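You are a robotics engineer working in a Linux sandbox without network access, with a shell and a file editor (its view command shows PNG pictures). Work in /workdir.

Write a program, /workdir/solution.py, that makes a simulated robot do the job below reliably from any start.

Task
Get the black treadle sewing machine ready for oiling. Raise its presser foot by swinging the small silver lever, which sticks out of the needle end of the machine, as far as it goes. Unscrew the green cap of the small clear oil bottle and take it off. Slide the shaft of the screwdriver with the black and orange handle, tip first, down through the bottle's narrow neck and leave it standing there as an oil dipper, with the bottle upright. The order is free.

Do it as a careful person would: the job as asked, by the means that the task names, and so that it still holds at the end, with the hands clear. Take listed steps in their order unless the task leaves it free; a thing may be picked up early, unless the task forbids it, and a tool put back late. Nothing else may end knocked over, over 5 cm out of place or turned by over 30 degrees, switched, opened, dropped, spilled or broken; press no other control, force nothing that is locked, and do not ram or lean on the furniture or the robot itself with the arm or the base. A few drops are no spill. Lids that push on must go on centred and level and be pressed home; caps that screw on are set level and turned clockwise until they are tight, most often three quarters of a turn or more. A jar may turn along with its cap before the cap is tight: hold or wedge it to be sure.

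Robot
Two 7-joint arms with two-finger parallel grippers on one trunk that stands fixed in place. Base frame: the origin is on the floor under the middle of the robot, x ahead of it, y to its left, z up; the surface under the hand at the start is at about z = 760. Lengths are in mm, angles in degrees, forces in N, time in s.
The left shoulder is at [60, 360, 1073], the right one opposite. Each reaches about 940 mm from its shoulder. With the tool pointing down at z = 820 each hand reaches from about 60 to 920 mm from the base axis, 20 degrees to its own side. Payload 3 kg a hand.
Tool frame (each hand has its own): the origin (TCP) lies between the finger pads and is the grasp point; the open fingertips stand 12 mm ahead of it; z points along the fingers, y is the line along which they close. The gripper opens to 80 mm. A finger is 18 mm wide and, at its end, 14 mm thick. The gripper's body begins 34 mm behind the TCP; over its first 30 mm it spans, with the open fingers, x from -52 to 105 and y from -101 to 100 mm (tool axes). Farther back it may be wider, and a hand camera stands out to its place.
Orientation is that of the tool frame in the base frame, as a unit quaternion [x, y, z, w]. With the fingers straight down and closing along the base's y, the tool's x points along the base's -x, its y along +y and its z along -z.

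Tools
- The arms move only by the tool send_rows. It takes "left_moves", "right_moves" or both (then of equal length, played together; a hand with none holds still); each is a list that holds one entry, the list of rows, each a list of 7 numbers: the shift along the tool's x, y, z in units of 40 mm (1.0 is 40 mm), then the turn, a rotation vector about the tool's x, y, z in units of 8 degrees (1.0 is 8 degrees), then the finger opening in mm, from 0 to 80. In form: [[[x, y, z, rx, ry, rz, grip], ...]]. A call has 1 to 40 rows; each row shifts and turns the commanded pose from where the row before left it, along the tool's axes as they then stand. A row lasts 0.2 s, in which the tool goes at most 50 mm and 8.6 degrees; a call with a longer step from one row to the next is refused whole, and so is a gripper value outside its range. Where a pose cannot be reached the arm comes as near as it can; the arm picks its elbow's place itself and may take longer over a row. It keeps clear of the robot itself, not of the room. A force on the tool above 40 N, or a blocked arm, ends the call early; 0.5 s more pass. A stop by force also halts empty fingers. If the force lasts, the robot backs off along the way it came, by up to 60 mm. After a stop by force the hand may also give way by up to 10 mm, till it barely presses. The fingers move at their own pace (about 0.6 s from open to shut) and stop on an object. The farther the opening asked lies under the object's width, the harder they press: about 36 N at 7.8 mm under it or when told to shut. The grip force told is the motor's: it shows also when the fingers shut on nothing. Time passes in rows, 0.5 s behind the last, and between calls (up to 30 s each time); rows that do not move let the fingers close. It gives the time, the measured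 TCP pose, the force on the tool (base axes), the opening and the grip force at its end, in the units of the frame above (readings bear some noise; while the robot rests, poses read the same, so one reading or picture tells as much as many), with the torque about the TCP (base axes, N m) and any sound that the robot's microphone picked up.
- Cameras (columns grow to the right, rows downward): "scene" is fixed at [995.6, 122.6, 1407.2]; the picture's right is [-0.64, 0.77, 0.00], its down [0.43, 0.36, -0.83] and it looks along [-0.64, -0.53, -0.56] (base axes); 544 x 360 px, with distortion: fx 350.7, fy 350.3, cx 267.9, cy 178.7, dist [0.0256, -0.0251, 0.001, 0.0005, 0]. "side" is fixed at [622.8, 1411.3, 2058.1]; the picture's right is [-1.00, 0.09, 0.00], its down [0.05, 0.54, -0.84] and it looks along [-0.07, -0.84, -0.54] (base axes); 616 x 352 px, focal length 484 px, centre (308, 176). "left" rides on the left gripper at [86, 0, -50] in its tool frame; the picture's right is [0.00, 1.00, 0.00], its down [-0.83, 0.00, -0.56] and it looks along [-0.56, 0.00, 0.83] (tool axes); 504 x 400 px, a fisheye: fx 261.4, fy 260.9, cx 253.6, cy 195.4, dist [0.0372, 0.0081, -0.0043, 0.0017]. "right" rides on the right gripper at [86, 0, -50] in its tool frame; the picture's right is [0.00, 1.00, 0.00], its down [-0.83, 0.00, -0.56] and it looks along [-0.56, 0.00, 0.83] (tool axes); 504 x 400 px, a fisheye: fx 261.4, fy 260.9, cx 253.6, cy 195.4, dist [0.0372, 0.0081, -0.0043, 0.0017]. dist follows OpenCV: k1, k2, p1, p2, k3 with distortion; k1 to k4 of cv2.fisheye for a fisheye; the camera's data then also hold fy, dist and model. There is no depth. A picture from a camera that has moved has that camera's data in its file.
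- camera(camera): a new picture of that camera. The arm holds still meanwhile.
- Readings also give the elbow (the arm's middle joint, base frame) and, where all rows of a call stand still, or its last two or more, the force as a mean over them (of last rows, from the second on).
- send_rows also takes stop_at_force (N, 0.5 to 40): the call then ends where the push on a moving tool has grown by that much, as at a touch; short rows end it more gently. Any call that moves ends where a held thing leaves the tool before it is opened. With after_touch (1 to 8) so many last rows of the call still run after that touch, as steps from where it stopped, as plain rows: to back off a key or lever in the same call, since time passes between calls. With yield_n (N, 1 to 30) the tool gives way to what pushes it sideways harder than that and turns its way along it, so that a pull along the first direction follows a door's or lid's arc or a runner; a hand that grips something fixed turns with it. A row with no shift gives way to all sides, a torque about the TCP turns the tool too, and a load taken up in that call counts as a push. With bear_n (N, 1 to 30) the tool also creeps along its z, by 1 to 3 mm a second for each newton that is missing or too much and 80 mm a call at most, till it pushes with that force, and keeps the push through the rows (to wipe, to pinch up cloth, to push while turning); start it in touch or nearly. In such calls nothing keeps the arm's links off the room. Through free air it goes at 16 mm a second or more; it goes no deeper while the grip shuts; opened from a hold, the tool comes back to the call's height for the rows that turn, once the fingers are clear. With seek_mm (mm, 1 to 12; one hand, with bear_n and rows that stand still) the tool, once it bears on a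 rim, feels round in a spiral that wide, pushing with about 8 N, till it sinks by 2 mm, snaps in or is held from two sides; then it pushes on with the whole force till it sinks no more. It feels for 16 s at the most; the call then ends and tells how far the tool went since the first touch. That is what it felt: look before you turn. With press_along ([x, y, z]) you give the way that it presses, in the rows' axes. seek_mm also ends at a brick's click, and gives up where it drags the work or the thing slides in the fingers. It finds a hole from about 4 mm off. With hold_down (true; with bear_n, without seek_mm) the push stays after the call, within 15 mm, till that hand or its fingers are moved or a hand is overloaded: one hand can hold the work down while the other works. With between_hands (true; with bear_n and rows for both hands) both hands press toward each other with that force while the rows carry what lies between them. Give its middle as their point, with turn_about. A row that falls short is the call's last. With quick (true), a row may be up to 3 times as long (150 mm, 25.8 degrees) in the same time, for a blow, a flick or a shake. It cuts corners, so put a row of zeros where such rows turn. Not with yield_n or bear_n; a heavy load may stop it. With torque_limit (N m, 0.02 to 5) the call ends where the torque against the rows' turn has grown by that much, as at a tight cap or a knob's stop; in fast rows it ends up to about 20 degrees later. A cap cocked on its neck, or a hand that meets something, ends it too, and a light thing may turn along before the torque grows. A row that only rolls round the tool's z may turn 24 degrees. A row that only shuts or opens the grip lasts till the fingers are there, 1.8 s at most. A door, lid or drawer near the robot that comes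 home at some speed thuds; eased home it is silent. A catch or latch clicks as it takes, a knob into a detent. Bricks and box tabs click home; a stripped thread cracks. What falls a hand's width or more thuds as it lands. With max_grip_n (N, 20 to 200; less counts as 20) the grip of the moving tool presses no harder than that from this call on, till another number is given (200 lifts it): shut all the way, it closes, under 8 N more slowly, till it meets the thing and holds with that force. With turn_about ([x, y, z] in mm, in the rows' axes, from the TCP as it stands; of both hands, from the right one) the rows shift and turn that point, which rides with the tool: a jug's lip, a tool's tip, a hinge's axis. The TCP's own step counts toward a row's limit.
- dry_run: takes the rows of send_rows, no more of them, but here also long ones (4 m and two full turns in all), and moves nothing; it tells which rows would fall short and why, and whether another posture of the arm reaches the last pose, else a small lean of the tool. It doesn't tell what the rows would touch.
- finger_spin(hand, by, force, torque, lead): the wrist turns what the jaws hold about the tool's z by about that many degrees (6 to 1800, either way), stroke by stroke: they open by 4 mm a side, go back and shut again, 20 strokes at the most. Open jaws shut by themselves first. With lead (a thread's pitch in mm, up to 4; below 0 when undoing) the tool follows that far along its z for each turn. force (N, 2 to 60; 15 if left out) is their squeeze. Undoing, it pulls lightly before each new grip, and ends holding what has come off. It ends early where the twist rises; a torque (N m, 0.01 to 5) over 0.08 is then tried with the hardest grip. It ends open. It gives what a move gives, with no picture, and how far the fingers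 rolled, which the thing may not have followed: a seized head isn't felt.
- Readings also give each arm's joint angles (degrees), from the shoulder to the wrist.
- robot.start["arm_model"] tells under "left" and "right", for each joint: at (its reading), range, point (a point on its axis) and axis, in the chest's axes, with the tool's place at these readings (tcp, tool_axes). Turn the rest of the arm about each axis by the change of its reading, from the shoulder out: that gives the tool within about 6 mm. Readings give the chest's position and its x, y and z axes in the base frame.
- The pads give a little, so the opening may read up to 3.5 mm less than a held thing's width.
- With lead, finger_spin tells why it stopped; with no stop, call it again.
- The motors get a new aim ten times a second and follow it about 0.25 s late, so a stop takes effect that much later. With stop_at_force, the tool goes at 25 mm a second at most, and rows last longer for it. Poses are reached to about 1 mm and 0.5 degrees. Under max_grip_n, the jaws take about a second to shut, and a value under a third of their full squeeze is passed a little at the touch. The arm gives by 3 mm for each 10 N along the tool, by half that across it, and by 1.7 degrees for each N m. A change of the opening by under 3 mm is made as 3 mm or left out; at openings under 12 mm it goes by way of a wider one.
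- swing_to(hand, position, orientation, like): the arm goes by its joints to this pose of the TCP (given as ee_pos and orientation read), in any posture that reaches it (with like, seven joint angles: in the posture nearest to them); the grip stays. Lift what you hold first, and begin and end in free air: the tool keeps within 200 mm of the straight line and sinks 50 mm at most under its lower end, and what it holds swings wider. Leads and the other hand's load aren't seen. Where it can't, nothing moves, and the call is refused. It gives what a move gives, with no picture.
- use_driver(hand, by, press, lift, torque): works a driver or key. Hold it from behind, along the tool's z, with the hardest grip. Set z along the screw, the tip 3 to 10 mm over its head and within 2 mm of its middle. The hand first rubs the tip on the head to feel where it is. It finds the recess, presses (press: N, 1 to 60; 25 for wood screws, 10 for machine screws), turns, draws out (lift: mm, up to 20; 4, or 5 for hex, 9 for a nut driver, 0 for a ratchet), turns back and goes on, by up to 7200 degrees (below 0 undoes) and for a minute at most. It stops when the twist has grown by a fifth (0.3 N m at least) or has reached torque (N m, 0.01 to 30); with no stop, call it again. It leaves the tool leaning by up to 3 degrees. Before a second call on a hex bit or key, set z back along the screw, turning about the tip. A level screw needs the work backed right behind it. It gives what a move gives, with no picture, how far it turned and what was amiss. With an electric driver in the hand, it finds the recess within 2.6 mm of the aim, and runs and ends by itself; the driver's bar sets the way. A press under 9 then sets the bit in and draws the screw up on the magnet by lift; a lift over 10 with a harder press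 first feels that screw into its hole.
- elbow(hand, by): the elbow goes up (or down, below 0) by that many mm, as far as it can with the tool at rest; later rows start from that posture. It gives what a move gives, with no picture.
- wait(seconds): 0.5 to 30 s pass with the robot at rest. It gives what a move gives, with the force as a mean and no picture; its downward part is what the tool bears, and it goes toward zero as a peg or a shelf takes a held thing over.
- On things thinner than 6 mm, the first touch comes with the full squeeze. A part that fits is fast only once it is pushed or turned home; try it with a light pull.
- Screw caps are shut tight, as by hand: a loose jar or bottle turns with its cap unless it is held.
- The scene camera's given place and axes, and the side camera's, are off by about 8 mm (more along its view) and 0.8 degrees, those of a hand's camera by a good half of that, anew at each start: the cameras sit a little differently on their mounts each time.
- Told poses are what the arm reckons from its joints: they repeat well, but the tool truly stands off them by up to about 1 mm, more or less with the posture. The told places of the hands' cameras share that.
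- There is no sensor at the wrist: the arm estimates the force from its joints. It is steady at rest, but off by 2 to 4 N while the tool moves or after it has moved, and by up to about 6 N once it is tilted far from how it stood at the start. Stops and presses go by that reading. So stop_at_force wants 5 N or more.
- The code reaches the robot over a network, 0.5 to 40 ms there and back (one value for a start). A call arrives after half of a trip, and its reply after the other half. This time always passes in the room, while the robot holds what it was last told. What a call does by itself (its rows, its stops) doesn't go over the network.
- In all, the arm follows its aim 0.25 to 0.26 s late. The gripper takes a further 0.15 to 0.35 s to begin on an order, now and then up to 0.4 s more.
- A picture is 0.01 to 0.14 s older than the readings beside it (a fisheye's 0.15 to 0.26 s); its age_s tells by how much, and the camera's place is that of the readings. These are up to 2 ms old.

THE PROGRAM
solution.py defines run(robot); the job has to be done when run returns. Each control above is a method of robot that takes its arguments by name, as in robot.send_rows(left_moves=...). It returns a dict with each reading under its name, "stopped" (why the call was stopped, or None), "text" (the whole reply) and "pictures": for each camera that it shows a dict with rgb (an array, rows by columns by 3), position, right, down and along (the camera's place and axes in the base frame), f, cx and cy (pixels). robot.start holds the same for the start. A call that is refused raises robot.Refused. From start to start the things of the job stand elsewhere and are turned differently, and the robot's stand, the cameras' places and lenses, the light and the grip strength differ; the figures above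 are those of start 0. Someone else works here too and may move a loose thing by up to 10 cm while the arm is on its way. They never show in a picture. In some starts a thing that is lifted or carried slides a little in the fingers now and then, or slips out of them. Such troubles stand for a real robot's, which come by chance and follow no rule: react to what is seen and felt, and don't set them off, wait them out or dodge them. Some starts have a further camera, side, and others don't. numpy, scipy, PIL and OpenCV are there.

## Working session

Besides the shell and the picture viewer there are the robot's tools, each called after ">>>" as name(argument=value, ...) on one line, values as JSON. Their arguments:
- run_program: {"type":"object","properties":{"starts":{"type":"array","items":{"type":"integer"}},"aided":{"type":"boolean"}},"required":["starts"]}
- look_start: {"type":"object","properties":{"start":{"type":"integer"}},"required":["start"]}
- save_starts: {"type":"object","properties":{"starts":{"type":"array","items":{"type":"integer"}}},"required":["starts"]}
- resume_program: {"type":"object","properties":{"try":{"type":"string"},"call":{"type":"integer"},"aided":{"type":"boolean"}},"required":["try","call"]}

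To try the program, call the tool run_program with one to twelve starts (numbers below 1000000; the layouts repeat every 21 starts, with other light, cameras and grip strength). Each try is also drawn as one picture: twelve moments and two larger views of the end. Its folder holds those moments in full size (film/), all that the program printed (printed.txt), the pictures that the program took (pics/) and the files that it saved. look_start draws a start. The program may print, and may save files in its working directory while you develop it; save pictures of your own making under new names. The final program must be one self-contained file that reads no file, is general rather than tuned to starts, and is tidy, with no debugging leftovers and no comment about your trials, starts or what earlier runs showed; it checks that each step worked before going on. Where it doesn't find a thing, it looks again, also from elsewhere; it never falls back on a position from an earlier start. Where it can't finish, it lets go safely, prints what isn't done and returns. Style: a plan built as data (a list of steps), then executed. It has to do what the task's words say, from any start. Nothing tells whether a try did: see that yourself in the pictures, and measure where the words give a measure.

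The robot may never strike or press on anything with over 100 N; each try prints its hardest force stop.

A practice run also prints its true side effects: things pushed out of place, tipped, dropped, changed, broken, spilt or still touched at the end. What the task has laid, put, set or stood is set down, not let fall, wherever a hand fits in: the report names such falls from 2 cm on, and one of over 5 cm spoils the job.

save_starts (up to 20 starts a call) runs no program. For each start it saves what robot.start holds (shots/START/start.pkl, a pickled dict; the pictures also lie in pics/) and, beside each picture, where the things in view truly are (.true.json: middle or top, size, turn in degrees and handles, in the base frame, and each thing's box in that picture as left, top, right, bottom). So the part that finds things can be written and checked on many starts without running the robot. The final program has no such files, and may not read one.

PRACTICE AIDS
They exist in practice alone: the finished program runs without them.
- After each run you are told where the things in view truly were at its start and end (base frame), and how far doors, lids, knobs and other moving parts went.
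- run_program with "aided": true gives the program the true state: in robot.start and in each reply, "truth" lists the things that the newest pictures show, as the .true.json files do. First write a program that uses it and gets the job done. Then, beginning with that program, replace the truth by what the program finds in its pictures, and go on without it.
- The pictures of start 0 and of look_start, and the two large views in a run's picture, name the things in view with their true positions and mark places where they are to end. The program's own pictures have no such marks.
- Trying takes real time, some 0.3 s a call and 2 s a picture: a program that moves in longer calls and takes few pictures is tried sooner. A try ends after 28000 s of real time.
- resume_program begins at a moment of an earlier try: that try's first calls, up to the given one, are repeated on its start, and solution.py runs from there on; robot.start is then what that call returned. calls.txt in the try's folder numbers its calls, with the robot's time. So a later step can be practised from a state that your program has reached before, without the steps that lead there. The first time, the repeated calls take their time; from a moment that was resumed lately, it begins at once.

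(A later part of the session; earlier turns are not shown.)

```bash
cd /workdir && ls runs | tail -20 && wc -l src/*.py && cat src/70_steps.py
```

```text
007_start2
008_start2
009_start2
010_start2
011_start2
011_start8
012_start2
013_start2
014_start2
015_start23
016_start0
016_start1
016_start13
016_start16
016_start3
016_start4
016_start5
016_start6
016_start7
016_start9
   85 src/10_head.py
  130 src/20_arm.py
  178 src/30_plan.py
  114 src/40_camera.py
  204 src/50_find.py
  306 src/60_robot.py
  594 src/70_steps.py
   71 src/80_run.py
 1682 total
# ---------------------------------------------------------------------------------------------
# The steps: the machine
# ---------------------------------------------------------------------------------------------

LEVER_PIVOT = np.array([25.0, 160.0, 874.0])    # in the machine's frame, level with the push
LEVER_PADDLE = np.array([-63.0, 0.0, 19.0])     # from there to the top of the paddle, when it is up
LEVER_SWING = 50.0
FINGER_END = np.array([9.0, 7.0])               # half the sides of a fingertip


def rest_posture(job, arm):
    """A posture at the arm's own side, well away from the work."""
    work = in_base(job.machine, (-150, 150, 900))
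    ways = [[(np.array([x, y * np.sign(arm.shoulder[1]), z]), aim(azimuth, 90))] for x, y, z, azimuth
            in product((100, 220, 340), (380, 520, 660), (1120, 1220), (135, 180, 225))]
    costs = [-min(norm(way[0][0] - work), 560) / 4 for way in ways]
    choices = job.choices(arm, ways, costs, gap=40)
    return choices[0].postures[0] if choices else arm.posture


def survey(job):
    """Calibrates the hand cameras and finds the machine; the hands turn to look again."""
    shots = {arm: [] for arm in job.arms}
    for angle in (0, 35, -70, 35):
        for arm in job.arms:
            if angle:
                arm.glide([(arm.target[0], arm.target[1] @ turn(UP, angle))])
            shots[arm].append(arm.shot())
            arm.lens = find_lens([Picture(*shot, LENS) for shot in shots[arm]], arm.width)
        if any(arm.lens is None for arm in job.arms):
            continue
        pictures = [Picture(*shot, arm.lens) for arm in job.arms for shot in shots[arm]]
        job.machine = find_machine(pictures)
        if job.machine is not None:
            for arm in job.arms:
                arm.rest, arm.resting = rest_posture(job, arm), False
            job.bottle = locate_bottle(job, pictures)
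            job.driver = find_lying_driver(pictures, job.machine)
            return
    raise Setback("the sewing machine is not to be seen")


def lever_pose(machine, rotation, finger, angle):
    """The pose at which the leading corner of an open finger touches the paddle at this angle."""
    swing = turn(UP, machine.yaw) @ turn(-Y, angle)
    corner = np.append(FINGER_END * np.tanh(-5 * swing[:, 2] @ rotation[:, :2]), FINGERTIP)
    corner[1] += finger * (OPEN / 2 + FINGER_END[1])
    return in_base(machine, LEVER_PIVOT) + swing @ LEVER_PADDLE - rotation @ corner, rotation


def lever_way(machine, rotation, finger):
    push = [lever_pose(machine, rotation, finger, angle)
            for angle in (-12, 5, 24, 42, LEVER_SWING, LEVER_SWING + 7)]
    return [(push[0][0] - rotation[:, 2] * 35, rotation), *push]


def lever_choices(job):
    ways = [lever_way(job.machine, aim(job.machine.yaw + azimuth, pitch, roll), finger)
            for azimuth, pitch, roll, finger
            in product(range(-90, 11, 10), range(10, 51, 10), range(0, 360, 15), (1, -1))]
    return [choice for arm in job.arms
            for choice in job.choices(arm, ways, gap=2, opening=OPEN, touch=["lever"])]


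def swing_lever(job):
    """Pushes the lever down along its arc until its stop is felt."""
    bed_end = in_base(job.machine, [(-80, 165, 770), (-80, 60, 770), (20, 175, 770)])
    directions = []
    for _ in range(3):
        picture = job.look(bed_end, (250, 320, 420), (40, 55), directions)
        directions.append(picture.axes[:, 2])
        machine = find_machine([picture], job.machine)
        if machine is not None:
            job.machine = machine
            break
    else:
        raise Setback("the machine's bed is not to be seen from near")
    choices = lever_choices(job)
    if not choices:
        make_room(job, lever_choices)
    choice = job.travel(choices or lever_choices(job), "the lever")
    arm, (above, *push) = choice.arm, choice.way[1:]
    arm.jaws(OPEN)
    job.check_way(arm, [above, *push], touch=["lever"])
    arm.way_in = OPEN, choice.way
    arm.glide([above], mm=12)
    stopped = arm.move(push[:3], mm=5) or arm.move(push[3:], mm=1.5, stop_at_force=12)
    job.lever_down = bool(stopped) and norm(arm.pose[0] - push[3][0]) < 7
    arm.back_out()
    if not job.lever_down:
        raise Setback("the lever's stop was not felt where it should be")


# ---------------------------------------------------------------------------------------------
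# The steps: the bottle and its cap
# ---------------------------------------------------------------------------------------------

HOLD_LEVEL, CAP_GRIP_LEVEL = 820.0, 911.0
GENTLE_GRIP = 30
THREAD_TURN, STROKES = 360.0, (120.0, 90.0, 60.0)
CAP_OPENING = 50.0
CAP_BALLS = np.array([[0, 0, 3, 18.0]])
BOTTLE = ["bottle", "neck"]
IN_PLACE = 35.0         # how far from its place the bottle may be left


def on_free_table(job, places, radius, without=()):
    """Which of the places on the table have this much room around them."""
    solids = [solid._replace(low=TABLE) for solid in job.solids()
              if solid.name not in ["table", "wall", "laundry", "dipper", *without]]
    room = solid_gaps(solids, places[None] + UP * 3, np.full(len(places), radius))[0].min(1)
    local = ((places - job.machine.origin) @ turn(UP, job.machine.yaw))[:, :2]
    low, high = np.transpose(TABLE_TOP)
    return (room > 0) & (local > low + radius).all(1) & (local < high - radius).all(1)


def locate_bottle(job, pictures):
    """The foot of the bottle: by the cap while that is on, else by the oil; or None."""
    if not job.uncapped:
        cap = find_cap(pictures, job.machine)
        return None if cap is None else at_height(cap, TABLE)
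    places = table_lattice(job.machine, 6, TABLE)
    places = places[norm(places - job.bottle) < 130]
    return find_oil(pictures, places[on_free_table(job, places, 15, BOTTLE)])


def find_bottle(job, pictures=()):
    near = None if job.bottle is None else job.bottle + UP * 90
    job.bottle = job.seek("bottle", lambda pictures: locate_bottle(job, pictures), pictures, near)


def hold_way(foot, rotation):
    grip = at_height(foot, HOLD_LEVEL + 25 * rotation[2, 2] + 2)
    back = -unit(at_height(rotation[:, 2], 0))
    return [(grip + back * away + UP * up, rotation) for away, up in ((105, 60), (62, 10), (0, 0))]


def hold_choices(job):
    ways = [hold_way(job.bottle, aim(job.machine.yaw + azimuth, pitch))
            for azimuth, pitch in product(range(-110, 111, 10), (3, 8))]
    return [choice for arm in job.arms
            for choice in job.choices(arm, ways, opening=OPEN, without=BOTTLE)]


def spin_way(foot, azimuth, stroke):
    """Down to the cap, round by a stroke, and up."""
    grip, first, last = at_height(foot, CAP_GRIP_LEVEL), aim(azimuth, 90), aim(azimuth + stroke, 90)
    return [(grip + UP * 80, first), (grip, first), (grip, last), (grip + UP * 40, last)]


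def spin_choices(job, arm, holder_posture):
    spins = list(product(range(0, 360, 15), STROKES))
    ways = [spin_way(job.bottle, job.machine.yaw + azimuth, stroke) for azimuth, stroke in spins]
    costs = [(STROKES[0] - stroke) / 10 for _, stroke in spins]
    return job.choices(arm, ways, costs, opening=CAP_OPENING, without=BOTTLE, other=holder_posture)


def partnered_holds(job):
    """The ways to hold the bottle that leave the other hand a way to turn the cap."""
    holds = []
    for hold in hold_choices(job):
        for spin in spin_choices(job, hold.arm.partner, hold.postures[-1])[:1]:
            merits = hold.merit, spin.merit
            holds.append(hold._replace(merit=min(merits) + sum(merits) / 4))
    return holds


def grasp_bottle(job, choices):
    """Takes the bottle by its body, after a last look at it; returns the arm."""
    choice = job.travel(choices, "the bottle")
    arm, (standoff, rotation), expected = choice.arm, choice.way[0], job.bottle
    arm.jaws(OPEN)
    find_bottle(job, [arm.picture()])
    if norm(job.bottle - expected) > 15 or norm(arm.pose[0] - standoff) > 5:
        raise Setback("the bottle is not where it was")
    way = hold_way(job.bottle, rotation)
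    job.check_way(arm, way, without=BOTTLE)
    arm.way_in = OPEN, way
    arm.glide(way[:2])
    if not arm.move(way[2:], mm=5, stop_at_force=9):
        arm.jaws(0, GENTLE_GRIP)
        if abs(arm.width - 2 * BOTTLE_RADIUS) < 5:
            arm.holds = "bottle"
            return arm
    raise Setback("the bottle did not come between the fingers")


def carry_way(foot, goal, rotation):
    """From the grip on the bottle just above the table to the goal, and away from there."""
    start, end = hold_way(foot, rotation), hold_way(goal, rotation)
    return [start[2], (start[2][0] + UP * 12, rotation), (end[2][0] + UP * 12, rotation), *end[::-1]]


def carrying_holds(job, holds, goal):
    """Those ways to hold the bottle from which it can be carried to the goal."""
    kept = []
    for hold in holds:
        p, r = hold.way[-1]
        load = np.array([[*(at_height(job.bottle, z) - p) @ r, 27] for z in (790, 830, 885)])
        carries = job.choices(hold.arm, [carry_way(job.bottle, goal, r)], start=hold.postures[-1],
                              opening=OPEN, load=load, without=BOTTLE, touch=["table"])
        kept += [hold._replace(merit=min(hold.merit, carry.merit)) for carry in carries]
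    return kept


def carry_bottle(job, holds, goal):
    """Sets the bottle down at the goal, or as far on the way there as the hand gets with it."""
    arm = grasp_bottle(job, holds)
    rotation = arm.target[1]
    _, *over, down = carry_way(job.bottle, goal, rotation)[:4]
    if job.bottle_home is None:
        job.bottle_home = job.bottle
    try:
        arm.move(over, mm=10)
        arm.move([(at_height(arm.target[0], down[0][2]), rotation)], mm=3)
    finally:
        job.bottle = at_height(arm.pose[0], TABLE)
        arm.way_in = OPEN, hold_way(job.bottle, rotation)
        arm.back_out()
        if norm(job.bottle - job.bottle_home) < IN_PLACE:
            job.bottle_home = None
    if norm(job.bottle - goal) > 10:
        raise Setback("the bottle did not get to its goal")


def make_room(job, choices_of):
    """Stands the bottle at the nearest place where there are good choices for the work at hand."""
    places = table_lattice(job.machine, 35, TABLE)
    places = places[on_free_table(job, places, 40, BOTTLE) & (norm(places - job.bottle) > 25)]
    holds = hold_choices(job)
    for place in places[np.argsort(norm(places - job.bottle))][:40]:
        carrying = carrying_holds(job, holds, place)
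        if carrying and any(c.merit > 40 for c in choices_of(job.supposing(bottle=place))):
            return carry_bottle(job, carrying, place)
    raise Setback("there is no better place for the bottle")


def hold_bottle(job):
    """Holds the bottle so that the other hand can get at the cap."""
    holds = partnered_holds(job)
    if not holds:
        make_room(job, partnered_holds)
    grasp_bottle(job, holds or partnered_holds(job))


def unscrew_cap(job):
    """Turns the cap stroke by stroke, and lifts it once it has come off its thread."""
    holder = job.holder_of("bottle")
    choice = job.travel(spin_choices(job, holder.partner, holder.posture), "the cap")
    arm, stroke = choice.arm, norm(twist(choice.way[1][1], choice.way[2][1]))
    arm.jaws(CAP_OPENING)
    foot = locate_bottle(job, [arm.picture()])
    if foot is None or norm(foot - job.bottle) > 12:
        job.uncapped = True
        raise Setback("the cap is not to be seen on the bottle")
    job.bottle = foot
    above, grip, *_ = way = [(at_height(job.bottle, p[2]), r) for p, r in choice.way]
    job.check_way(arm, way, without=BOTTLE)
    arm.way_in = CAP_OPENING, [above, grip]
    arm.glide([above, (grip[0] + UP * 22, grip[1])])
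    if arm.move([grip], mm=4, stop_at_force=9):
        raise Setback("the fingers met something beside the cap")
    for turned in np.arange(stroke, 3 * THREAD_TURN, stroke):
        if arm.roll(-stroke, 0, GENTLE_GRIP) or abs(arm.width - 2 * CAP_RADIUS) > 6:
            raise Setback("the cap is not between the fingers")
        if turned > THREAD_TURN - 1 and lift_cap(arm):
            job.uncapped, arm.holds, arm.load, arm.way_in = True, "cap", CAP_BALLS, None
            arm.glide(way[3:])
            return
        arm.roll(stroke, CAP_OPENING, GENTLE_GRIP)
    raise Setback("the cap did not come off")


def lift_cap(arm):
    """Pulls lightly; a cap that does not come along is let go again."""
    seat = arm.target
    if not arm.move([arm.shifted(UP * 14)], mm=2, stop_at_force=9) and arm.width > EMPTY_WIDTH:
        return True
    arm.jaws(CAP_OPENING)
    arm.glide([seat])
    return False


def lay_cap_down(job):
    """Lays the cap on the table, away from the bottle, its place and the screwdriver."""
    arm = job.holder_of("cap")
    home = job.bottle if job.bottle_home is None else job.bottle_home
    needed = [Solid("", (home + job.bottle) / 2, np.array([norm(home - job.bottle) / 2, 0]),
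                    BOTTLE_RADIUS, TABLE, 800, bearing(home - job.bottle))]
    needed += [solid for solid in job.solids() if solid.name == "driver"]
    places = table_lattice(job.machine, 30, TABLE)
    places = places[on_free_table(job, places, 45)]
    room = solid_gaps(needed, places[None] + UP * 3, np.zeros(len(places)))[0].min(1)
    ways, costs = [], []
    for k, angle in product(np.flatnonzero(room > 45), range(-150, 181, 30)):
        ways.append([(places[k] + UP * up, turn(UP, angle) @ arm.target[1]) for up in (90, 22, 12)])
        costs.append(norm(places[k] - job.bottle) / 12 + abs(angle) / 12 - min(room[k], 110) / 3)
    space = dict(opening=CAP_OPENING, touch=["table"])
    way = job.travel(job.onward(arm, arm.posture, ways, costs, **space)
                     or job.choices(arm, ways, costs, **space), "a place for the cap").way
    arm.glide(way[1:2])
    arm.move([arm.shifted(-UP * 14)], mm=1.5, stop_at_force=7)
    job.cap, arm.way_in = at_height(way[2][0], TABLE), (CAP_OPENING, way[::2])
    arm.back_out()


def find_fallen_cap(job):
    """Finds a cap that has slipped out of the hand: back on the neck, or on the table."""
    picture = job.look(job.bottle + UP * 90)
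    cap = find_cap([picture], job.machine)
    if cap is not None and norm(at_height(cap, TABLE) - job.bottle) < 10:
        job.uncapped = False
    else:
        job.cap = job.seek("cap", lambda seen: find_cap(seen, job.machine, TABLE), [picture])


def release_bottle(job):
    arm = job.holder_of("bottle")
    if not arm.partner.holds:
        with suppress(Setback):
            job.send_to_rest(arm.partner)
    arm.back_out()


def return_bottle(job):
    places = job.bottle_home + lattice((12, 12, 0), (2, 2, 0))
    holds = hold_choices(job)
    for place in places[np.argsort(norm(places - job.bottle_home))][:21]:
        carrying = carrying_holds(job, holds, place)
        if carrying:
            return carry_bottle(job, carrying, place)
    raise Setback("the bottle cannot be carried back")


def look_into_neck(job):
    """Sees from above that the neck is open, and just where it is."""
    for _ in range(3):
        picture = job.look(at_height(job.bottle, NECK_LEVEL), (140, 180, 240), (89, 84))
        neck = find_neck(picture, job.bottle)
        if neck is not None:
            foot = at_height(neck, TABLE)
            job.neck_looks = 1 + job.neck_looks * (norm(foot - job.bottle) < 3)
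            job.bottle, job.neck_sure = foot, True
            return
        find_bottle(job, [picture])
    raise Setback("the open neck is not to be seen")


# ---------------------------------------------------------------------------------------------
# The steps: the screwdriver
# ---------------------------------------------------------------------------------------------

DRIVER_OPENING = 56.0
TIP_CLEARANCE = 20.0            # of the tip over the neck, while it is lined up
# Grips: where along the screwdriver, the fingers' lean toward the tip, the camera's side.
HANDLE_GRIPS = list(product((-62, -50, -38), range(-30, 31, 10), (1, -1)))
COLLAR_GRIPS = list(product((-14,), range(-40, 31, 10), (1, -1)))
AT_DRIVER = dict(opening=DRIVER_OPENING, touch=["table", "bed"], without=["driver", "dipper"])


def find_driver(job, pictures=()):
    """Finds the screwdriver: standing in the open bottle, or lying on the table."""
    def find(pictures):
        standing = let_go and find_dipper(pictures, job.bottle)
        return standing or find_lying_driver(pictures, job.machine)

    let_go = job.driver is None and job.driver_home is not None
    near = None if job.driver is None else job.driver.collar
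    if let_go:
        near, job.neck_sure = (at_height(job.bottle, NECK_LEVEL) + job.driver_home.collar) / 2, False
    found = job.seek("screwdriver", find, pictures, near)
    job.dipped = found.collar[2] > TABLE + 100
    job.driver = None if job.dipped else found


def driver_balls(grip):
    return np.array([[*grip.collar + grip.direction * along, radius] for along, radius in
                     ((-86, 17), (-60, 17), (-35, 16), (-12, 15), (15, 7), (35, 8), (55, 9),
                      (75, 10), (95, 11))])


def grip_of(driver, pose):
    return Driver((driver.collar - pose[0]) @ pose[1], driver.direction @ pose[1])


def held_driver(grip, pose):
    return Driver(pose[0] + pose[1] @ grip.collar, pose[1] @ grip.direction)


def tip_of(driver):
    return driver.collar + driver.direction * SHAFT


def pick_way(driver, along, lean, side):
    """From above onto the handle, and up again."""
    flat = unit(at_height(driver.direction, 0))
    r = axes(flat * np.sin(np.radians(lean)) - UP * np.cos(np.radians(lean)), flat * side)
    grip = driver.collar + driver.direction * along + UP * 2
    return [(grip - r[:, 2] * back + UP * up, r) for back, up in ((110, 0), (35, 0), (0, 0), (25, 25))]


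def pick_choices(job, grips):
    ways = [pick_way(job.driver, *grip) for grip in grips]
    costs = [abs(along + 56) / 3 + abs(lean - 5) / 3 for along, lean, _ in grips]
    return [pick for arm in job.arms for pick in job.choices(arm, ways, costs, **AT_DRIVER)[:10]]


def dip_way(foot, grip, azimuth):
    """Tip over the neck, collar on the neck, and away from the handle."""
    r = axes(-UP, heading(azimuth)) @ axes(grip.direction, UP).T
    seated = at_height(foot, NECK_LEVEL) - r @ grip.collar
    return [(seated + shift, r) for shift in (UP * (SHAFT + TIP_CLEARANCE), 0, -heading(azimuth) * 70)]


def dip_choices(job, arm, grip, start):
    """Ways into the bottle; if there are any, those that lead straight on from a posture."""
    space = dict(opening=OPEN, load=driver_balls(grip), touch=BOTTLE, without=["driver", "dipper"])
    ways = [dip_way(job.bottle, grip, job.machine.yaw + azimuth) for azimuth in range(-135, 136, 15)]
    return job.onward(arm, start, ways, **space) or job.choices(arm, ways, **space)


def dipping_picks(job):
    """The ways to take the screwdriver with which it can be brought into the bottle."""
    picks = []
    for pick in pick_choices(job, HANDLE_GRIPS):
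        for dip in dip_choices(job, pick.arm, grip_of(job.driver, pick.way[2]), pick.postures[-1])[:1]:
            picks.append(pick._replace(merit=min(pick.merit, dip.merit) + 20 * bool(dip.lead)))
    return picks


def take_driver(job, choices, grips):
    """Lifts the screwdriver off the table, after a last look at it; returns the arm."""
    choice = job.travel(choices, "the screwdriver")
    arm, expected = choice.arm, job.driver
    arm.jaws(OPEN)
    find_driver(job, [arm.picture()])
    if (norm(job.driver.collar - expected.collar) > 20 or norm(arm.pose[0] - choice.way[0][0]) > 5
            or job.driver.direction @ expected.direction < 0.98):
        raise Setback("the screwdriver is not where it was")
    way = pick_way(job.driver, *grips[choice.index])
    job.check_way(arm, way, **AT_DRIVER)
    arm.opening, arm.way_in = DRIVER_OPENING, (DRIVER_OPENING, way[:3])
    arm.glide(way[:2])
    arm.move(way[2:3], mm=5, stop_at_force=9)
    arm.jaws(0)
    if abs(arm.width - 29) > 7 or norm(arm.pose[0] - way[2][0]) > 8:
        raise Setback("the screwdriver did not come between the fingers")
    collar, direction = grip_of(job.driver, arm.pose)
    job.grip = Driver(collar * [1, 0, 1], unit(direction * [1, 0, 1]))     # the fingers centre it
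    job.driver_home, job.driver = job.driver, None
    arm.holds, arm.load, arm.way_in = "screwdriver", driver_balls(job.grip), None
    arm.glide(way[3:], mm=10)
    return arm


def lay_way(grip, place):
    """The way that lays a held screwdriver at a place, and leaves it."""
    r = axes(place.direction, -UP) @ axes(grip.direction, UP).T
    down = place.collar - r @ grip.collar
    return [(down + shift, r) for shift in (UP * 40, UP * 10, 0, -r[:, 2] * 70)]


def lay_choices(job, arm, grip, start, places):
    space = dict(load=driver_balls(grip), **AT_DRIVER)
    ways, costs = [lay_way(grip, place) for place in places], np.arange(len(places))
    return job.onward(arm, start, ways, costs, **space) or job.choices(arm, ways, costs, **space)


def driver_places(job, driver):
    """Free places for the screwdriver on the table, those nearest to the given one first."""
    places = []
    for x, y, angle in sorted(lattice((35, 35, 30), (5, 5, 2)), key=lambda k: norm(k * [1, 1, 1.5])):
        place = Driver(driver.collar + [x, y, 0], turn(UP, angle) @ driver.direction)
        under = (place.collar + np.outer((-85, -50, 0, 45, 90), place.direction)) * [1, 1, 0]
        if on_free_table(job, under + UP * TABLE, 24, ["driver"]).all():
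            places.append(place)
    return places


def lay_driver(job, places=None):
    """Lays the screwdriver on the table: at one of the places, or else near where it lay."""
    arm = job.holder_of("screwdriver")
    places = places or driver_places(job, job.driver_home)[:40]
    choice = job.travel(lay_choices(job, arm, job.grip, arm.posture, places),
                        "a place for the screwdriver")
    _, over, down, away = choice.way
    arm.glide([over], mm=12)
    arm.move([(down[0] - UP * 3, down[1])], mm=1.5, stop_at_force=7)
    job.driver, arm.way_in = places[choice.index], (DRIVER_OPENING, [away, down])
    arm.back_out()


def shift_driver(job):
    """Lays the screwdriver at the nearest place from which it can be taken into the bottle."""
    grips = HANDLE_GRIPS + COLLAR_GRIPS
    picks = pick_choices(job, grips)
    for place in driver_places(job, job.driver)[:60]:
        able = [pick for pick in picks if any(lay.lead for lay in lay_choices(
            job, pick.arm, grip_of(job.driver, pick.way[2]), pick.postures[-1], [place]))]
        if able and any(pick.merit > 40 for pick in dipping_picks(job.supposing(driver=place))):
            take_driver(job, able, grips)
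            return lay_driver(job, [place])
    raise Setback("there is no better place for the screwdriver")


def pick_driver(job):
    """Takes the screwdriver with an arm and a grip that can bring it into the bottle."""
    picks = dipping_picks(job)
    if not picks:
        shift_driver(job)
    take_driver(job, picks or dipping_picks(job), HANDLE_GRIPS)


def watching_views(job, dip):
    """Views for the other hand of the screwdriver over the bottle, across the fingers' way."""
    sights = [at_height(job.bottle, z) for z in (800, NECK_LEVEL + 30, NECK_LEVEL + 135)]
    return job.views(dip.arm.partner, sights, (260, 330, 420, 520), (5, 20, 35, 50),
                     [dip.way[0][1][:, 2], UP], dip.postures[::2])


def bring_over_neck(job, arm):
    """Takes the tip over the neck, and the other hand to where it sees that, if it can."""
    dips = dip_choices(job, arm, job.grip, arm.posture)[:8]
    views = {dip.index: watching_views(job, dip) for dip in dips}
    seen = {index: max([view.merit for view in views[index]], default=-200) for index in views}
    dip = job.travel([dip._replace(merit=dip.merit + seen[dip.index] / 2) for dip in dips],
                     "the bottle's neck")
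    watching = any(job.swing_to(arm.partner, view.postures[0]) for view in views[dip.index][:4])
    return bearing(dip.way[1][0] - dip.way[2][0]), [arm, arm.partner][:1 + watching]


def seen_aside(job, picture):
    """How far to the side the picture shows the bottle; a large shift means that it was moved."""
    foot = find_oil([picture], job.bottle[None])
    if foot is not None:
        aside = unit(np.cross(UP, job.bottle - picture.eye))
        shift = aside * (aside @ (foot - job.bottle))
        if norm(shift) < 5 and norm(foot - job.bottle) < 10:
            return shift
    if job.neck_looks > 1:
        return np.zeros(3)
    job.neck_sure = False
    find_bottle(job, [picture])
    raise Setback("the bottle does not seem to be where it was")


def line_up(job, lookers, azimuth, offset):
    """Corrects the hand till the pictures show the shaft over the neck; returns the way in."""
    arm = lookers[0]
    for _ in range(5):
        pictures = [looker.picture() for looker in lookers]
        foot = job.bottle + offset + sum(seen_aside(job, picture) for picture in pictures[1:])
        seen = find_raised_driver(pictures, held_driver(job.grip, arm.pose))
        if seen is None:
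            raise Setback("the screwdriver is not to be seen in the hand")
        job.grip = grip_of(seen, arm.pose)
        arm.load, way = driver_balls(job.grip), dip_way(foot, job.grip, azimuth)
        job.check_way(arm, way, touch=BOTTLE)
        if max(norm((point - foot)[:2]) for point in (tip_of(seen), seen.collar)) < 4:
            return way
        arm.glide(way[:1], mm=10, degrees=3)
    raise Setback("the tip does not stay over the neck")


def slide_in(arm, above, seated):
    """Lowers the shaft by feel; tells whether the handle came to rest on the neck."""
    arm.glide([(above[0] - UP * (TIP_CLEARANCE - 8), above[1])], mm=6, degrees=2)
    stopped = (arm.move([arm.shifted(-UP * 16)], mm=2, stop_at_force=7)
               or arm.move([(seated[0] + UP * 10, seated[1])], mm=5, stop_at_force=8)
               or arm.move([arm.shifted(-UP * 22)], mm=1.5, stop_at_force=7))
    return bool(stopped) and arm.pose[0][2] < seated[0][2] + 14


def dip_driver(job):
    """Slides the shaft into the neck and lets go; where it meets the rim, it tries beside that."""
    arm = job.holder_of("screwdriver")
    azimuth, lookers = bring_over_neck(job, arm)
    for offset in ((0, 0, 0), (0, 0, 0), (4, 0, 0), (-4, 0, 0), (0, 4, 0), (0, -4, 0)):
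        above, seated, away = line_up(job, lookers, azimuth, turn(UP, azimuth) @ offset)
        if slide_in(arm, above, seated):
            arm.way_in = OPEN, [away, arm.target]
            arm.back_out()
            return find_driver(job, [looker.picture() for looker in lookers])
        arm.move([above], mm=10)
    job.neck_sure = False
    raise Setback("the screwdriver did not go into the neck")


def clear_hands(job):
    for arm in sorted(job.arms, key=lambda arm: -norm(arm.posture - arm.rest)):
        if not arm.holds:
            job.send_to_rest(arm)
```

```bash
cd /workdir && cat src/60_robot.py src/80_run.py
```

```text
# ---------------------------------------------------------------------------------------------
# Driving the robot
# ---------------------------------------------------------------------------------------------

EMPTY_WIDTH = 15.0      # everything that the hands take is wider than this
FULL_GRIP = 200


class Arm(Kinematics):
    """One arm of the robot: what it reads, what it was last told and what it holds."""

    def __init__(self, name, robot, readings):
        super().__init__(name, robot.start)
        self.robot, self.readings = robot, readings
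        self.partner = None
        self.lens = None
        self.target, self.opening = self.pose, OPEN
        self.rest, self.resting = self.posture, True
        self.holds, self.load = None, NO_LOAD
        self.way_in = None              # opening and poses by which it went in between things

    @property
    def pose(self):
        return (np.array(self.readings[self.name + "_ee_pos"], float),
                Rotation.from_quat(self.readings[self.name + "_orientation"]).as_matrix())

    @property
    def posture(self):
        return np.array(self.readings[self.name + "_joint angles"], float)

    @property
    def width(self):
        return self.readings[self.name + "_width"]

    def body(self, postures):
        """Centres and radii of the balls of the arm, its hand and its load, in some postures."""
        centres, p, r = self.balls(np.atleast_2d(postures))
        hand = np.vstack([HAND_BALLS, finger_balls(self.width), self.load])
        return (np.concatenate([centres, carried(hand, p, r)], 1).reshape(-1, 3),
                np.tile(np.concatenate([ARM_BALLS[:, 4], hand[:, 3]]), len(p)))

    def call(self, control, **arguments):
        """Uses a control and tells what stopped it, if anything did."""
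        try:
            reply = getattr(self.robot, control)(**arguments)
        except self.robot.Refused as refusal:
            raise Setback(f"{control} was refused: {refusal}") from refusal
        self.readings.update(reply)
        stopped = reply.get("stopped")
        if stopped:
            self.target = self.pose
        self.check_load(stopped and "left the tool" in stopped)
        self.partner.check_load()
        return stopped

    def check_load(self, gone=False):
        if self.holds and (gone or self.width < EMPTY_WIDTH):
            thing, self.holds, self.load = self.holds, None, NO_LOAD
            if self.way_in is None and self.target[0][2] < TABLE + 100:
                self.way_in = self.opening, [self.shifted(UP * 50), self.target]
            raise Setback(f"the {thing} slipped out of the {self.name} hand")

    def send(self, rows, end, **guards):
        """Sends rows that lead to the pose `end`."""
        self.target = end
        return self.call("send_rows", **{self.name + "_moves": [rows]}, **guards)

    def move(self, way, mm=25.0, degrees=7.0, **guards):
        """Goes straight from pose to pose in rows this long; tells what stopped it, if anything."""
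        p, r = (part[0] for part in subdivide([[self.target, *way]], mm, degrees))
        rows = np.column_stack([np.einsum("nji,nj->ni", r[:-1], np.diff(p, axis=0)) / 40,
                                twist(r[:-1], r[1:]) / 8, np.full(len(p) - 1, self.opening)])
        for first in range(0, len(rows), 40):
            last = min(first + 40, len(rows))
            stopped = self.send(rows[first:last].tolist(), (p[last], r[last]), **guards)
            if stopped:
                return stopped
        return None

    def glide(self, way, **pace):
        """A move through free air, which has to arrive."""
        for _ in range(2):
            stopped = self.move(way, **pace)
            if stopped:
                raise Setback(f"the {self.name} arm was stopped: {stopped}")
            p, r = self.pose
            if norm(p - way[-1][0]) < 3 and norm(twist(r, way[-1][1])) < 1.5:
                return
            way = way[-1:]
        raise Setback(f"the {self.name} arm fell short of its aim")

    def shifted(self, shift):
        return self.target[0] + shift, self.target[1]

    def jaws(self, opening, force=FULL_GRIP):
        """Sets the opening; whatever was held is let go."""
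        self.holds, self.load = None, NO_LOAD
        if opening != self.opening:
            self.opening = opening
            self.send([[0.0] * 6 + [float(opening)]] * 2, self.target, max_grip_n=force)

    def roll(self, angle, opening, force):
        """Sets the opening and then turns about the tool's z."""
        self.opening, count = opening, int(np.ceil(abs(angle) / 20))
        steps = [0.0] + [angle / count / 8] * count
        return self.send([[0.0] * 5 + [step, float(opening)] for step in steps],
                         (self.target[0], self.target[1] @ turn(UP, angle)), max_grip_n=force)

    def back_out(self):
        """Opens the fingers and takes the hand back along the way by which it went in."""
        if self.way_in is not None:
            opening, poses = self.way_in
            self.jaws(opening)
            self.way_in = None
            nearest = np.argmin([norm(pose[0] - self.pose[0]) for pose in poses])
            self.move(poses[:max(nearest, 1)][::-1], mm=14)

    def swing(self, posture):
        (p,), (r,) = self.tool(posture[None])
        stopped = self.call("swing_to", hand=self.name, position=p.tolist(), like=posture.tolist(),
                            orientation=Rotation.from_matrix(r).as_quat().tolist())
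        if stopped:
            raise Setback(f"the {self.name} arm was stopped: {stopped}")
        self.target = p, r

    def shot(self):
        """The data of a new picture, once the arm has stood for longer than a picture's age."""
        self.call("wait", seconds=0.5)
        self.call("camera", camera=self.name)
        return self.readings["pictures"][self.name], self.pose

    def picture(self):
        return Picture(*self.shot(), self.lens)


# A way that an arm can go: its poses, the postures along it, its merit, which of the offered ways
# it is, and the poses that lead straight to its start (if none, the arm swings there).
Choice = namedtuple("Choice", "arm way postures merit index lead", defaults=[None])


class Job:
    """The two arms, and what is known of the work place and of the work."""

    def __init__(self, robot):
        readings = dict(robot.start)
        self.arms = left, right = [Arm(name, robot, readings) for name in ("left", "right")]
        left.partner, right.partner = right, left
        self.rng = np.random.default_rng(0)
        self.machine = None
        self.bottle = None              # the middle of its foot
        self.bottle_home = None         # where it belongs, while it stands elsewhere
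        self.neck_looks = 0             # how often the open neck was seen at that place
        self.neck_sure = False          # nothing has cast doubt on that place since
        self.cap = None                 # where it lies on the table
        self.driver = None              # where it lies on the table
        self.driver_home = None         # where it lay last
        self.grip = None                # the screwdriver in the frame of the tool that holds it
        self.lever_down = self.uncapped = self.dipped = False

    def holder_of(self, thing):
        return next((arm for arm in self.arms if arm.holds == thing), None)

    def supposing(self, **places):
        """The job as it would be with things in other places."""
        job = copy(self)
        vars(job).update(places)
        return job

    def solids(self):
        solids = [solid._replace(centre=in_base(self.machine, solid.centre), yaw=self.machine.yaw)
                  for solid in KEEP_OUT] + ROBOT_STAND
        if self.bottle is not None:
            solids += [column("bottle", self.bottle, BOTTLE_RADIUS + 1, TABLE, 870),
                       column("neck", self.bottle, CAP_RADIUS + 1, 870, 916)]
        if self.cap is not None:
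            solids.append(column("cap", self.cap, CAP_RADIUS + 3, TABLE, TABLE + 15))
        if self.driver is not None:
            collar, direction = self.driver
            solids += [Solid("driver", collar + direction * along, np.array([half, 0]), radius,
                             TABLE, high, bearing(direction))
                       for along, half, radius, high in ((-51, 35, 18, 793), (51, 51, 4, 778))]
        elif self.driver_home is not None and not self.holder_of("screwdriver"):
            solids.append(column("dipper", self.bottle, 28, NECK_LEVEL, NECK_LEVEL + 110))
        return solids

    def space(self, arm, opening=None, load=None, touch=(), without=(), other=None):
        """An idle other arm counts as being at rest, since it goes there before this one moves."""
        partner = arm.partner
        if other is None:
            other = partner.posture if partner.holds or partner.resting else partner.rest
        return Space(arm, [solid for solid in self.solids() if solid.name not in without],
                     partner.body(other), arm.width if opening is None else opening,
                     arm.load if load is None else load, touch)

    def choices(self, arm, ways, costs=None, start=None, gap=NEAR_GAP, **space):
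        """The best posture for each of the ways that the arm can follow, the best way first."""
        best = {}
        for index, postures, merit in self.space(arm, **space).options(
                ways, arm.posture, costs, start, gap):
            best.setdefault(index, Choice(arm, ways[index], postures, merit, index))
        return list(best.values())

    def onward(self, arm, start, ways, costs=None, **space):
        """Choices that the tool can get to from a posture in straight lines: up, over and down."""
        (p,), (r,) = arm.tool(start[None])
        leads = [[(at_height(p, first[2]) if first[2] > p[2] else at_height(first, p[2]), rotation),
                  (first, rotation)] for (first, rotation), *_ in ways]
        joined = [[(p, r), *lead, *way[1:]] for lead, way in zip(leads, ways)]
        return [choice._replace(way=ways[choice.index], lead=leads[choice.index], postures=(
            choice.postures[nearest_posture(choice, ways[choice.index][0]):]))
            for choice in self.choices(arm, joined, costs, start, **space)]

    def swing_to(self, arm, posture, **space):
        """Takes the arm to a posture by a free route; tells whether there was one."""
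        arm.back_out()
        route = self.space(arm, **space).route(arm.posture, posture, self.rng)
        if route is None:
            return False
        arm.resting = False
        for first, last in zip(route, route[1:]):
            for step in np.linspace(first, last, int(np.abs(last - first).max() / 50) + 2)[1:]:
                arm.swing(step)
        return True

    def send_to_rest(self, arm):
        """Takes the arm to its rest; if the other one is idle and in the way, that goes first."""
        partner = arm.partner
        if not arm.resting and not self.swing_to(arm, arm.rest, other=partner.posture):
            if (partner.holds or partner.resting
                    or not self.swing_to(partner, partner.rest, other=arm.posture)):
                raise Setback(f"the {arm.name} arm has no free way to its rest")
            partner.resting = True
            self.send_to_rest(arm)
        arm.resting = True

    def travel(self, choices, purpose):
        """Takes an arm to the start of the best choice that can be got to, and returns that one."""
        for choice in sorted(choices, key=lambda choice: -choice.merit)[:6]:
            if not choice.arm.partner.holds:
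                self.send_to_rest(choice.arm.partner)
            if choice.lead:
                choice.arm.glide(choice.lead)
            if choice.lead or self.swing_to(choice.arm, choice.postures[0]):
                return choice
        raise Setback(f"no arm has a free way to {purpose}")

    def check_way(self, arm, way, **space):
        """Makes sure that the arm can go this way from the posture that it truly has."""
        free = self.space(arm, other=arm.partner.posture, **space)
        if not free.options([[arm.target, *way]], start=arm.posture, gap=-4, leeway=4):
            raise Setback(f"the {arm.name} arm's way is not free")

    def views(self, arm, sights, distances, dips, unlike=(), other=None):
        """Choices of poses from which the arm's camera has a clear view of the sights.

        The nearer ones are better, and those that look along none of the directions `unlike`.
        """
        sights = np.reshape(sights, (-1, 3))
        middle = sights.mean(0)
        blinds = [solid for solid in self.solids()
                  if solid_gaps([solid], sights[None], np.full(len(sights), 12.0)).min() > 0]
        space = self.space(arm, other=None if other is None else other[0])
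        ways, costs = [], []
        for azimuth, dip, distance in product(range(-140, 141, 20), dips, distances):
            along = aim(self.machine.yaw + azimuth, dip)[:, 2]
            eye = middle - along * distance
            lines = np.linspace(sights + unit(eye - sights) * 30, eye, 14).reshape(1, -1, 3)
            width = np.full(lines.shape[1], 3.0)
            if min(solid_gaps(blinds, lines, width).min(), space.other_gap(lines, width)[0]) < 0:
                continue
            likeness = max([abs(along @ direction) for direction in unlike], default=0)
            for roll in range(0, 360, 60):
                r = aim(self.machine.yaw + azimuth, dip, roll) @ LENS[1].T
                ways.append([(eye - r @ LENS[0], r)])
                costs.append(50 * (distance / distances[0] - 1) + 90 * likeness ** 4)
        return self.choices(arm, ways, costs, gap=FREE_GAP, other=other) if ways else []

    def look(self, sights, distances=(280, 350, 450), dips=(45, 65), unlike=()):
        """A picture of the sights by a free hand."""
        choices = [choice._replace(merit=choice.merit - 10 * arm.resting)
                   for arm in self.arms if not arm.holds
                   for choice in self.views(arm, sights, distances, dips, unlike)]
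        return self.travel(choices, "a good view").arm.picture()

    def seek(self, name, find, pictures=(), near=None):
        """What `find` finds in the pictures at hand, or else in new ones from changing sides."""
        found, directions = find(pictures) if pictures else None, []
        spots = list(in_base(self.machine, [(-170, y, 800) for y in (260, 40, 400, 150)]))
        for spot in spots if near is None else [near, near, *spots]:
            if found is not None:
                break
            with suppress(Setback):
                picture = self.look(spot, unlike=directions[-2:])
                found = find([picture])
                directions.append(picture.axes[:, 2])
        if found is None:
            raise Setback(f"the {name} is not to be seen")
        return found


def nearest_posture(choice, pose):
    """Which of the postures along a choice is the one at this pose."""
    p, r = choice.arm.tool(choice.postures)
    return int(np.argmin(norm(p - pose[0]) + norm(twist(r, pose[1]))))


# ---------------------------------------------------------------------------------------------
# The plan and its execution
# ---------------------------------------------------------------------------------------------

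# The first step that is due is taken: it is ready and not done, and there are tries left for it and
# for the step that it prepares.
Step = namedtuple("Step", "name action tries done ready prepares", defaults=[None])

PLAN = [
    Step("find the sewing machine", survey, 2,
         done=lambda job: job.machine is not None,
         ready=lambda job: True),
    Step("find the bottle", find_bottle, 2,
         done=lambda job: job.bottle is not None,
         ready=lambda job: job.machine is not None),
    Step("find the screwdriver", find_driver, 6,
         done=lambda job: job.driver or job.holder_of("screwdriver") or job.dipped,
         ready=lambda job: job.machine is not None),
    Step("raise the presser foot", swing_lever, 4,
         done=lambda job: job.lever_down,
         ready=lambda job: job.machine is not None),
    Step("hold the bottle", hold_bottle, 8,
         done=lambda job: job.holder_of("bottle") or job.uncapped,
         ready=lambda job: job.bottle is not None, prepares="unscrew the cap"),
    Step("unscrew the cap", unscrew_cap, 5,
         done=lambda job: job.uncapped,
         ready=lambda job: job.holder_of("bottle")),
    Step("lay the cap down", lay_cap_down, 4,
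         done=lambda job: not job.holder_of("cap"),
         ready=lambda job: True),
    Step("see where the cap is", find_fallen_cap, 2,
         done=lambda job: job.cap is not None or not job.uncapped,
         ready=lambda job: not job.holder_of("cap")),
    Step("let go of the bottle", release_bottle, 8,
         done=lambda job: not job.holder_of("bottle"),
         ready=lambda job: True),
    Step("leave the bottle in its place", return_bottle, 6,
         done=lambda job: job.bottle_home is None,
         ready=lambda job: not any(arm.holds for arm in job.arms)),
    Step("look into the neck", look_into_neck, 8,
         done=lambda job: job.neck_sure or job.dipped,
         ready=lambda job: job.uncapped and not any(arm.holds for arm in job.arms)),
    Step("pick up the screwdriver", pick_driver, 10,
         done=lambda job: job.holder_of("screwdriver") or job.dipped,
         ready=lambda job: job.neck_sure and job.driver,
         prepares="stand the screwdriver in the bottle"),
    Step("stand the screwdriver in the bottle", dip_driver, 10,
         done=lambda job: job.dipped,
         ready=lambda job: job.neck_sure and job.holder_of("screwdriver")),
    Step("put the screwdriver down again", lay_driver, 10,
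         done=lambda job: not job.holder_of("screwdriver"),
         ready=lambda job: True),
    Step("clear the hands", clear_hands, 4,
         done=lambda job: all(arm.resting for arm in job.arms),
         ready=lambda job: True),
]


def run(robot):
    job = Job(robot)
    tries = {step.name: step.tries for step in PLAN}
    while due := [step for step in PLAN if step.ready(job) and not step.done(job)
                  and tries[step.name] and tries[step.prepares or step.name]]:
        step = due[0]
        tries[step.name] -= 1
        try:
            step.action(job)
        except Setback as setback:
            print(f"{step.name}: {setback}")
    undone = [step.name for step in PLAN if not step.done(job)]
    print("Not done: " + "; ".join(undone) if undone else "The machine is ready for oiling.")
```

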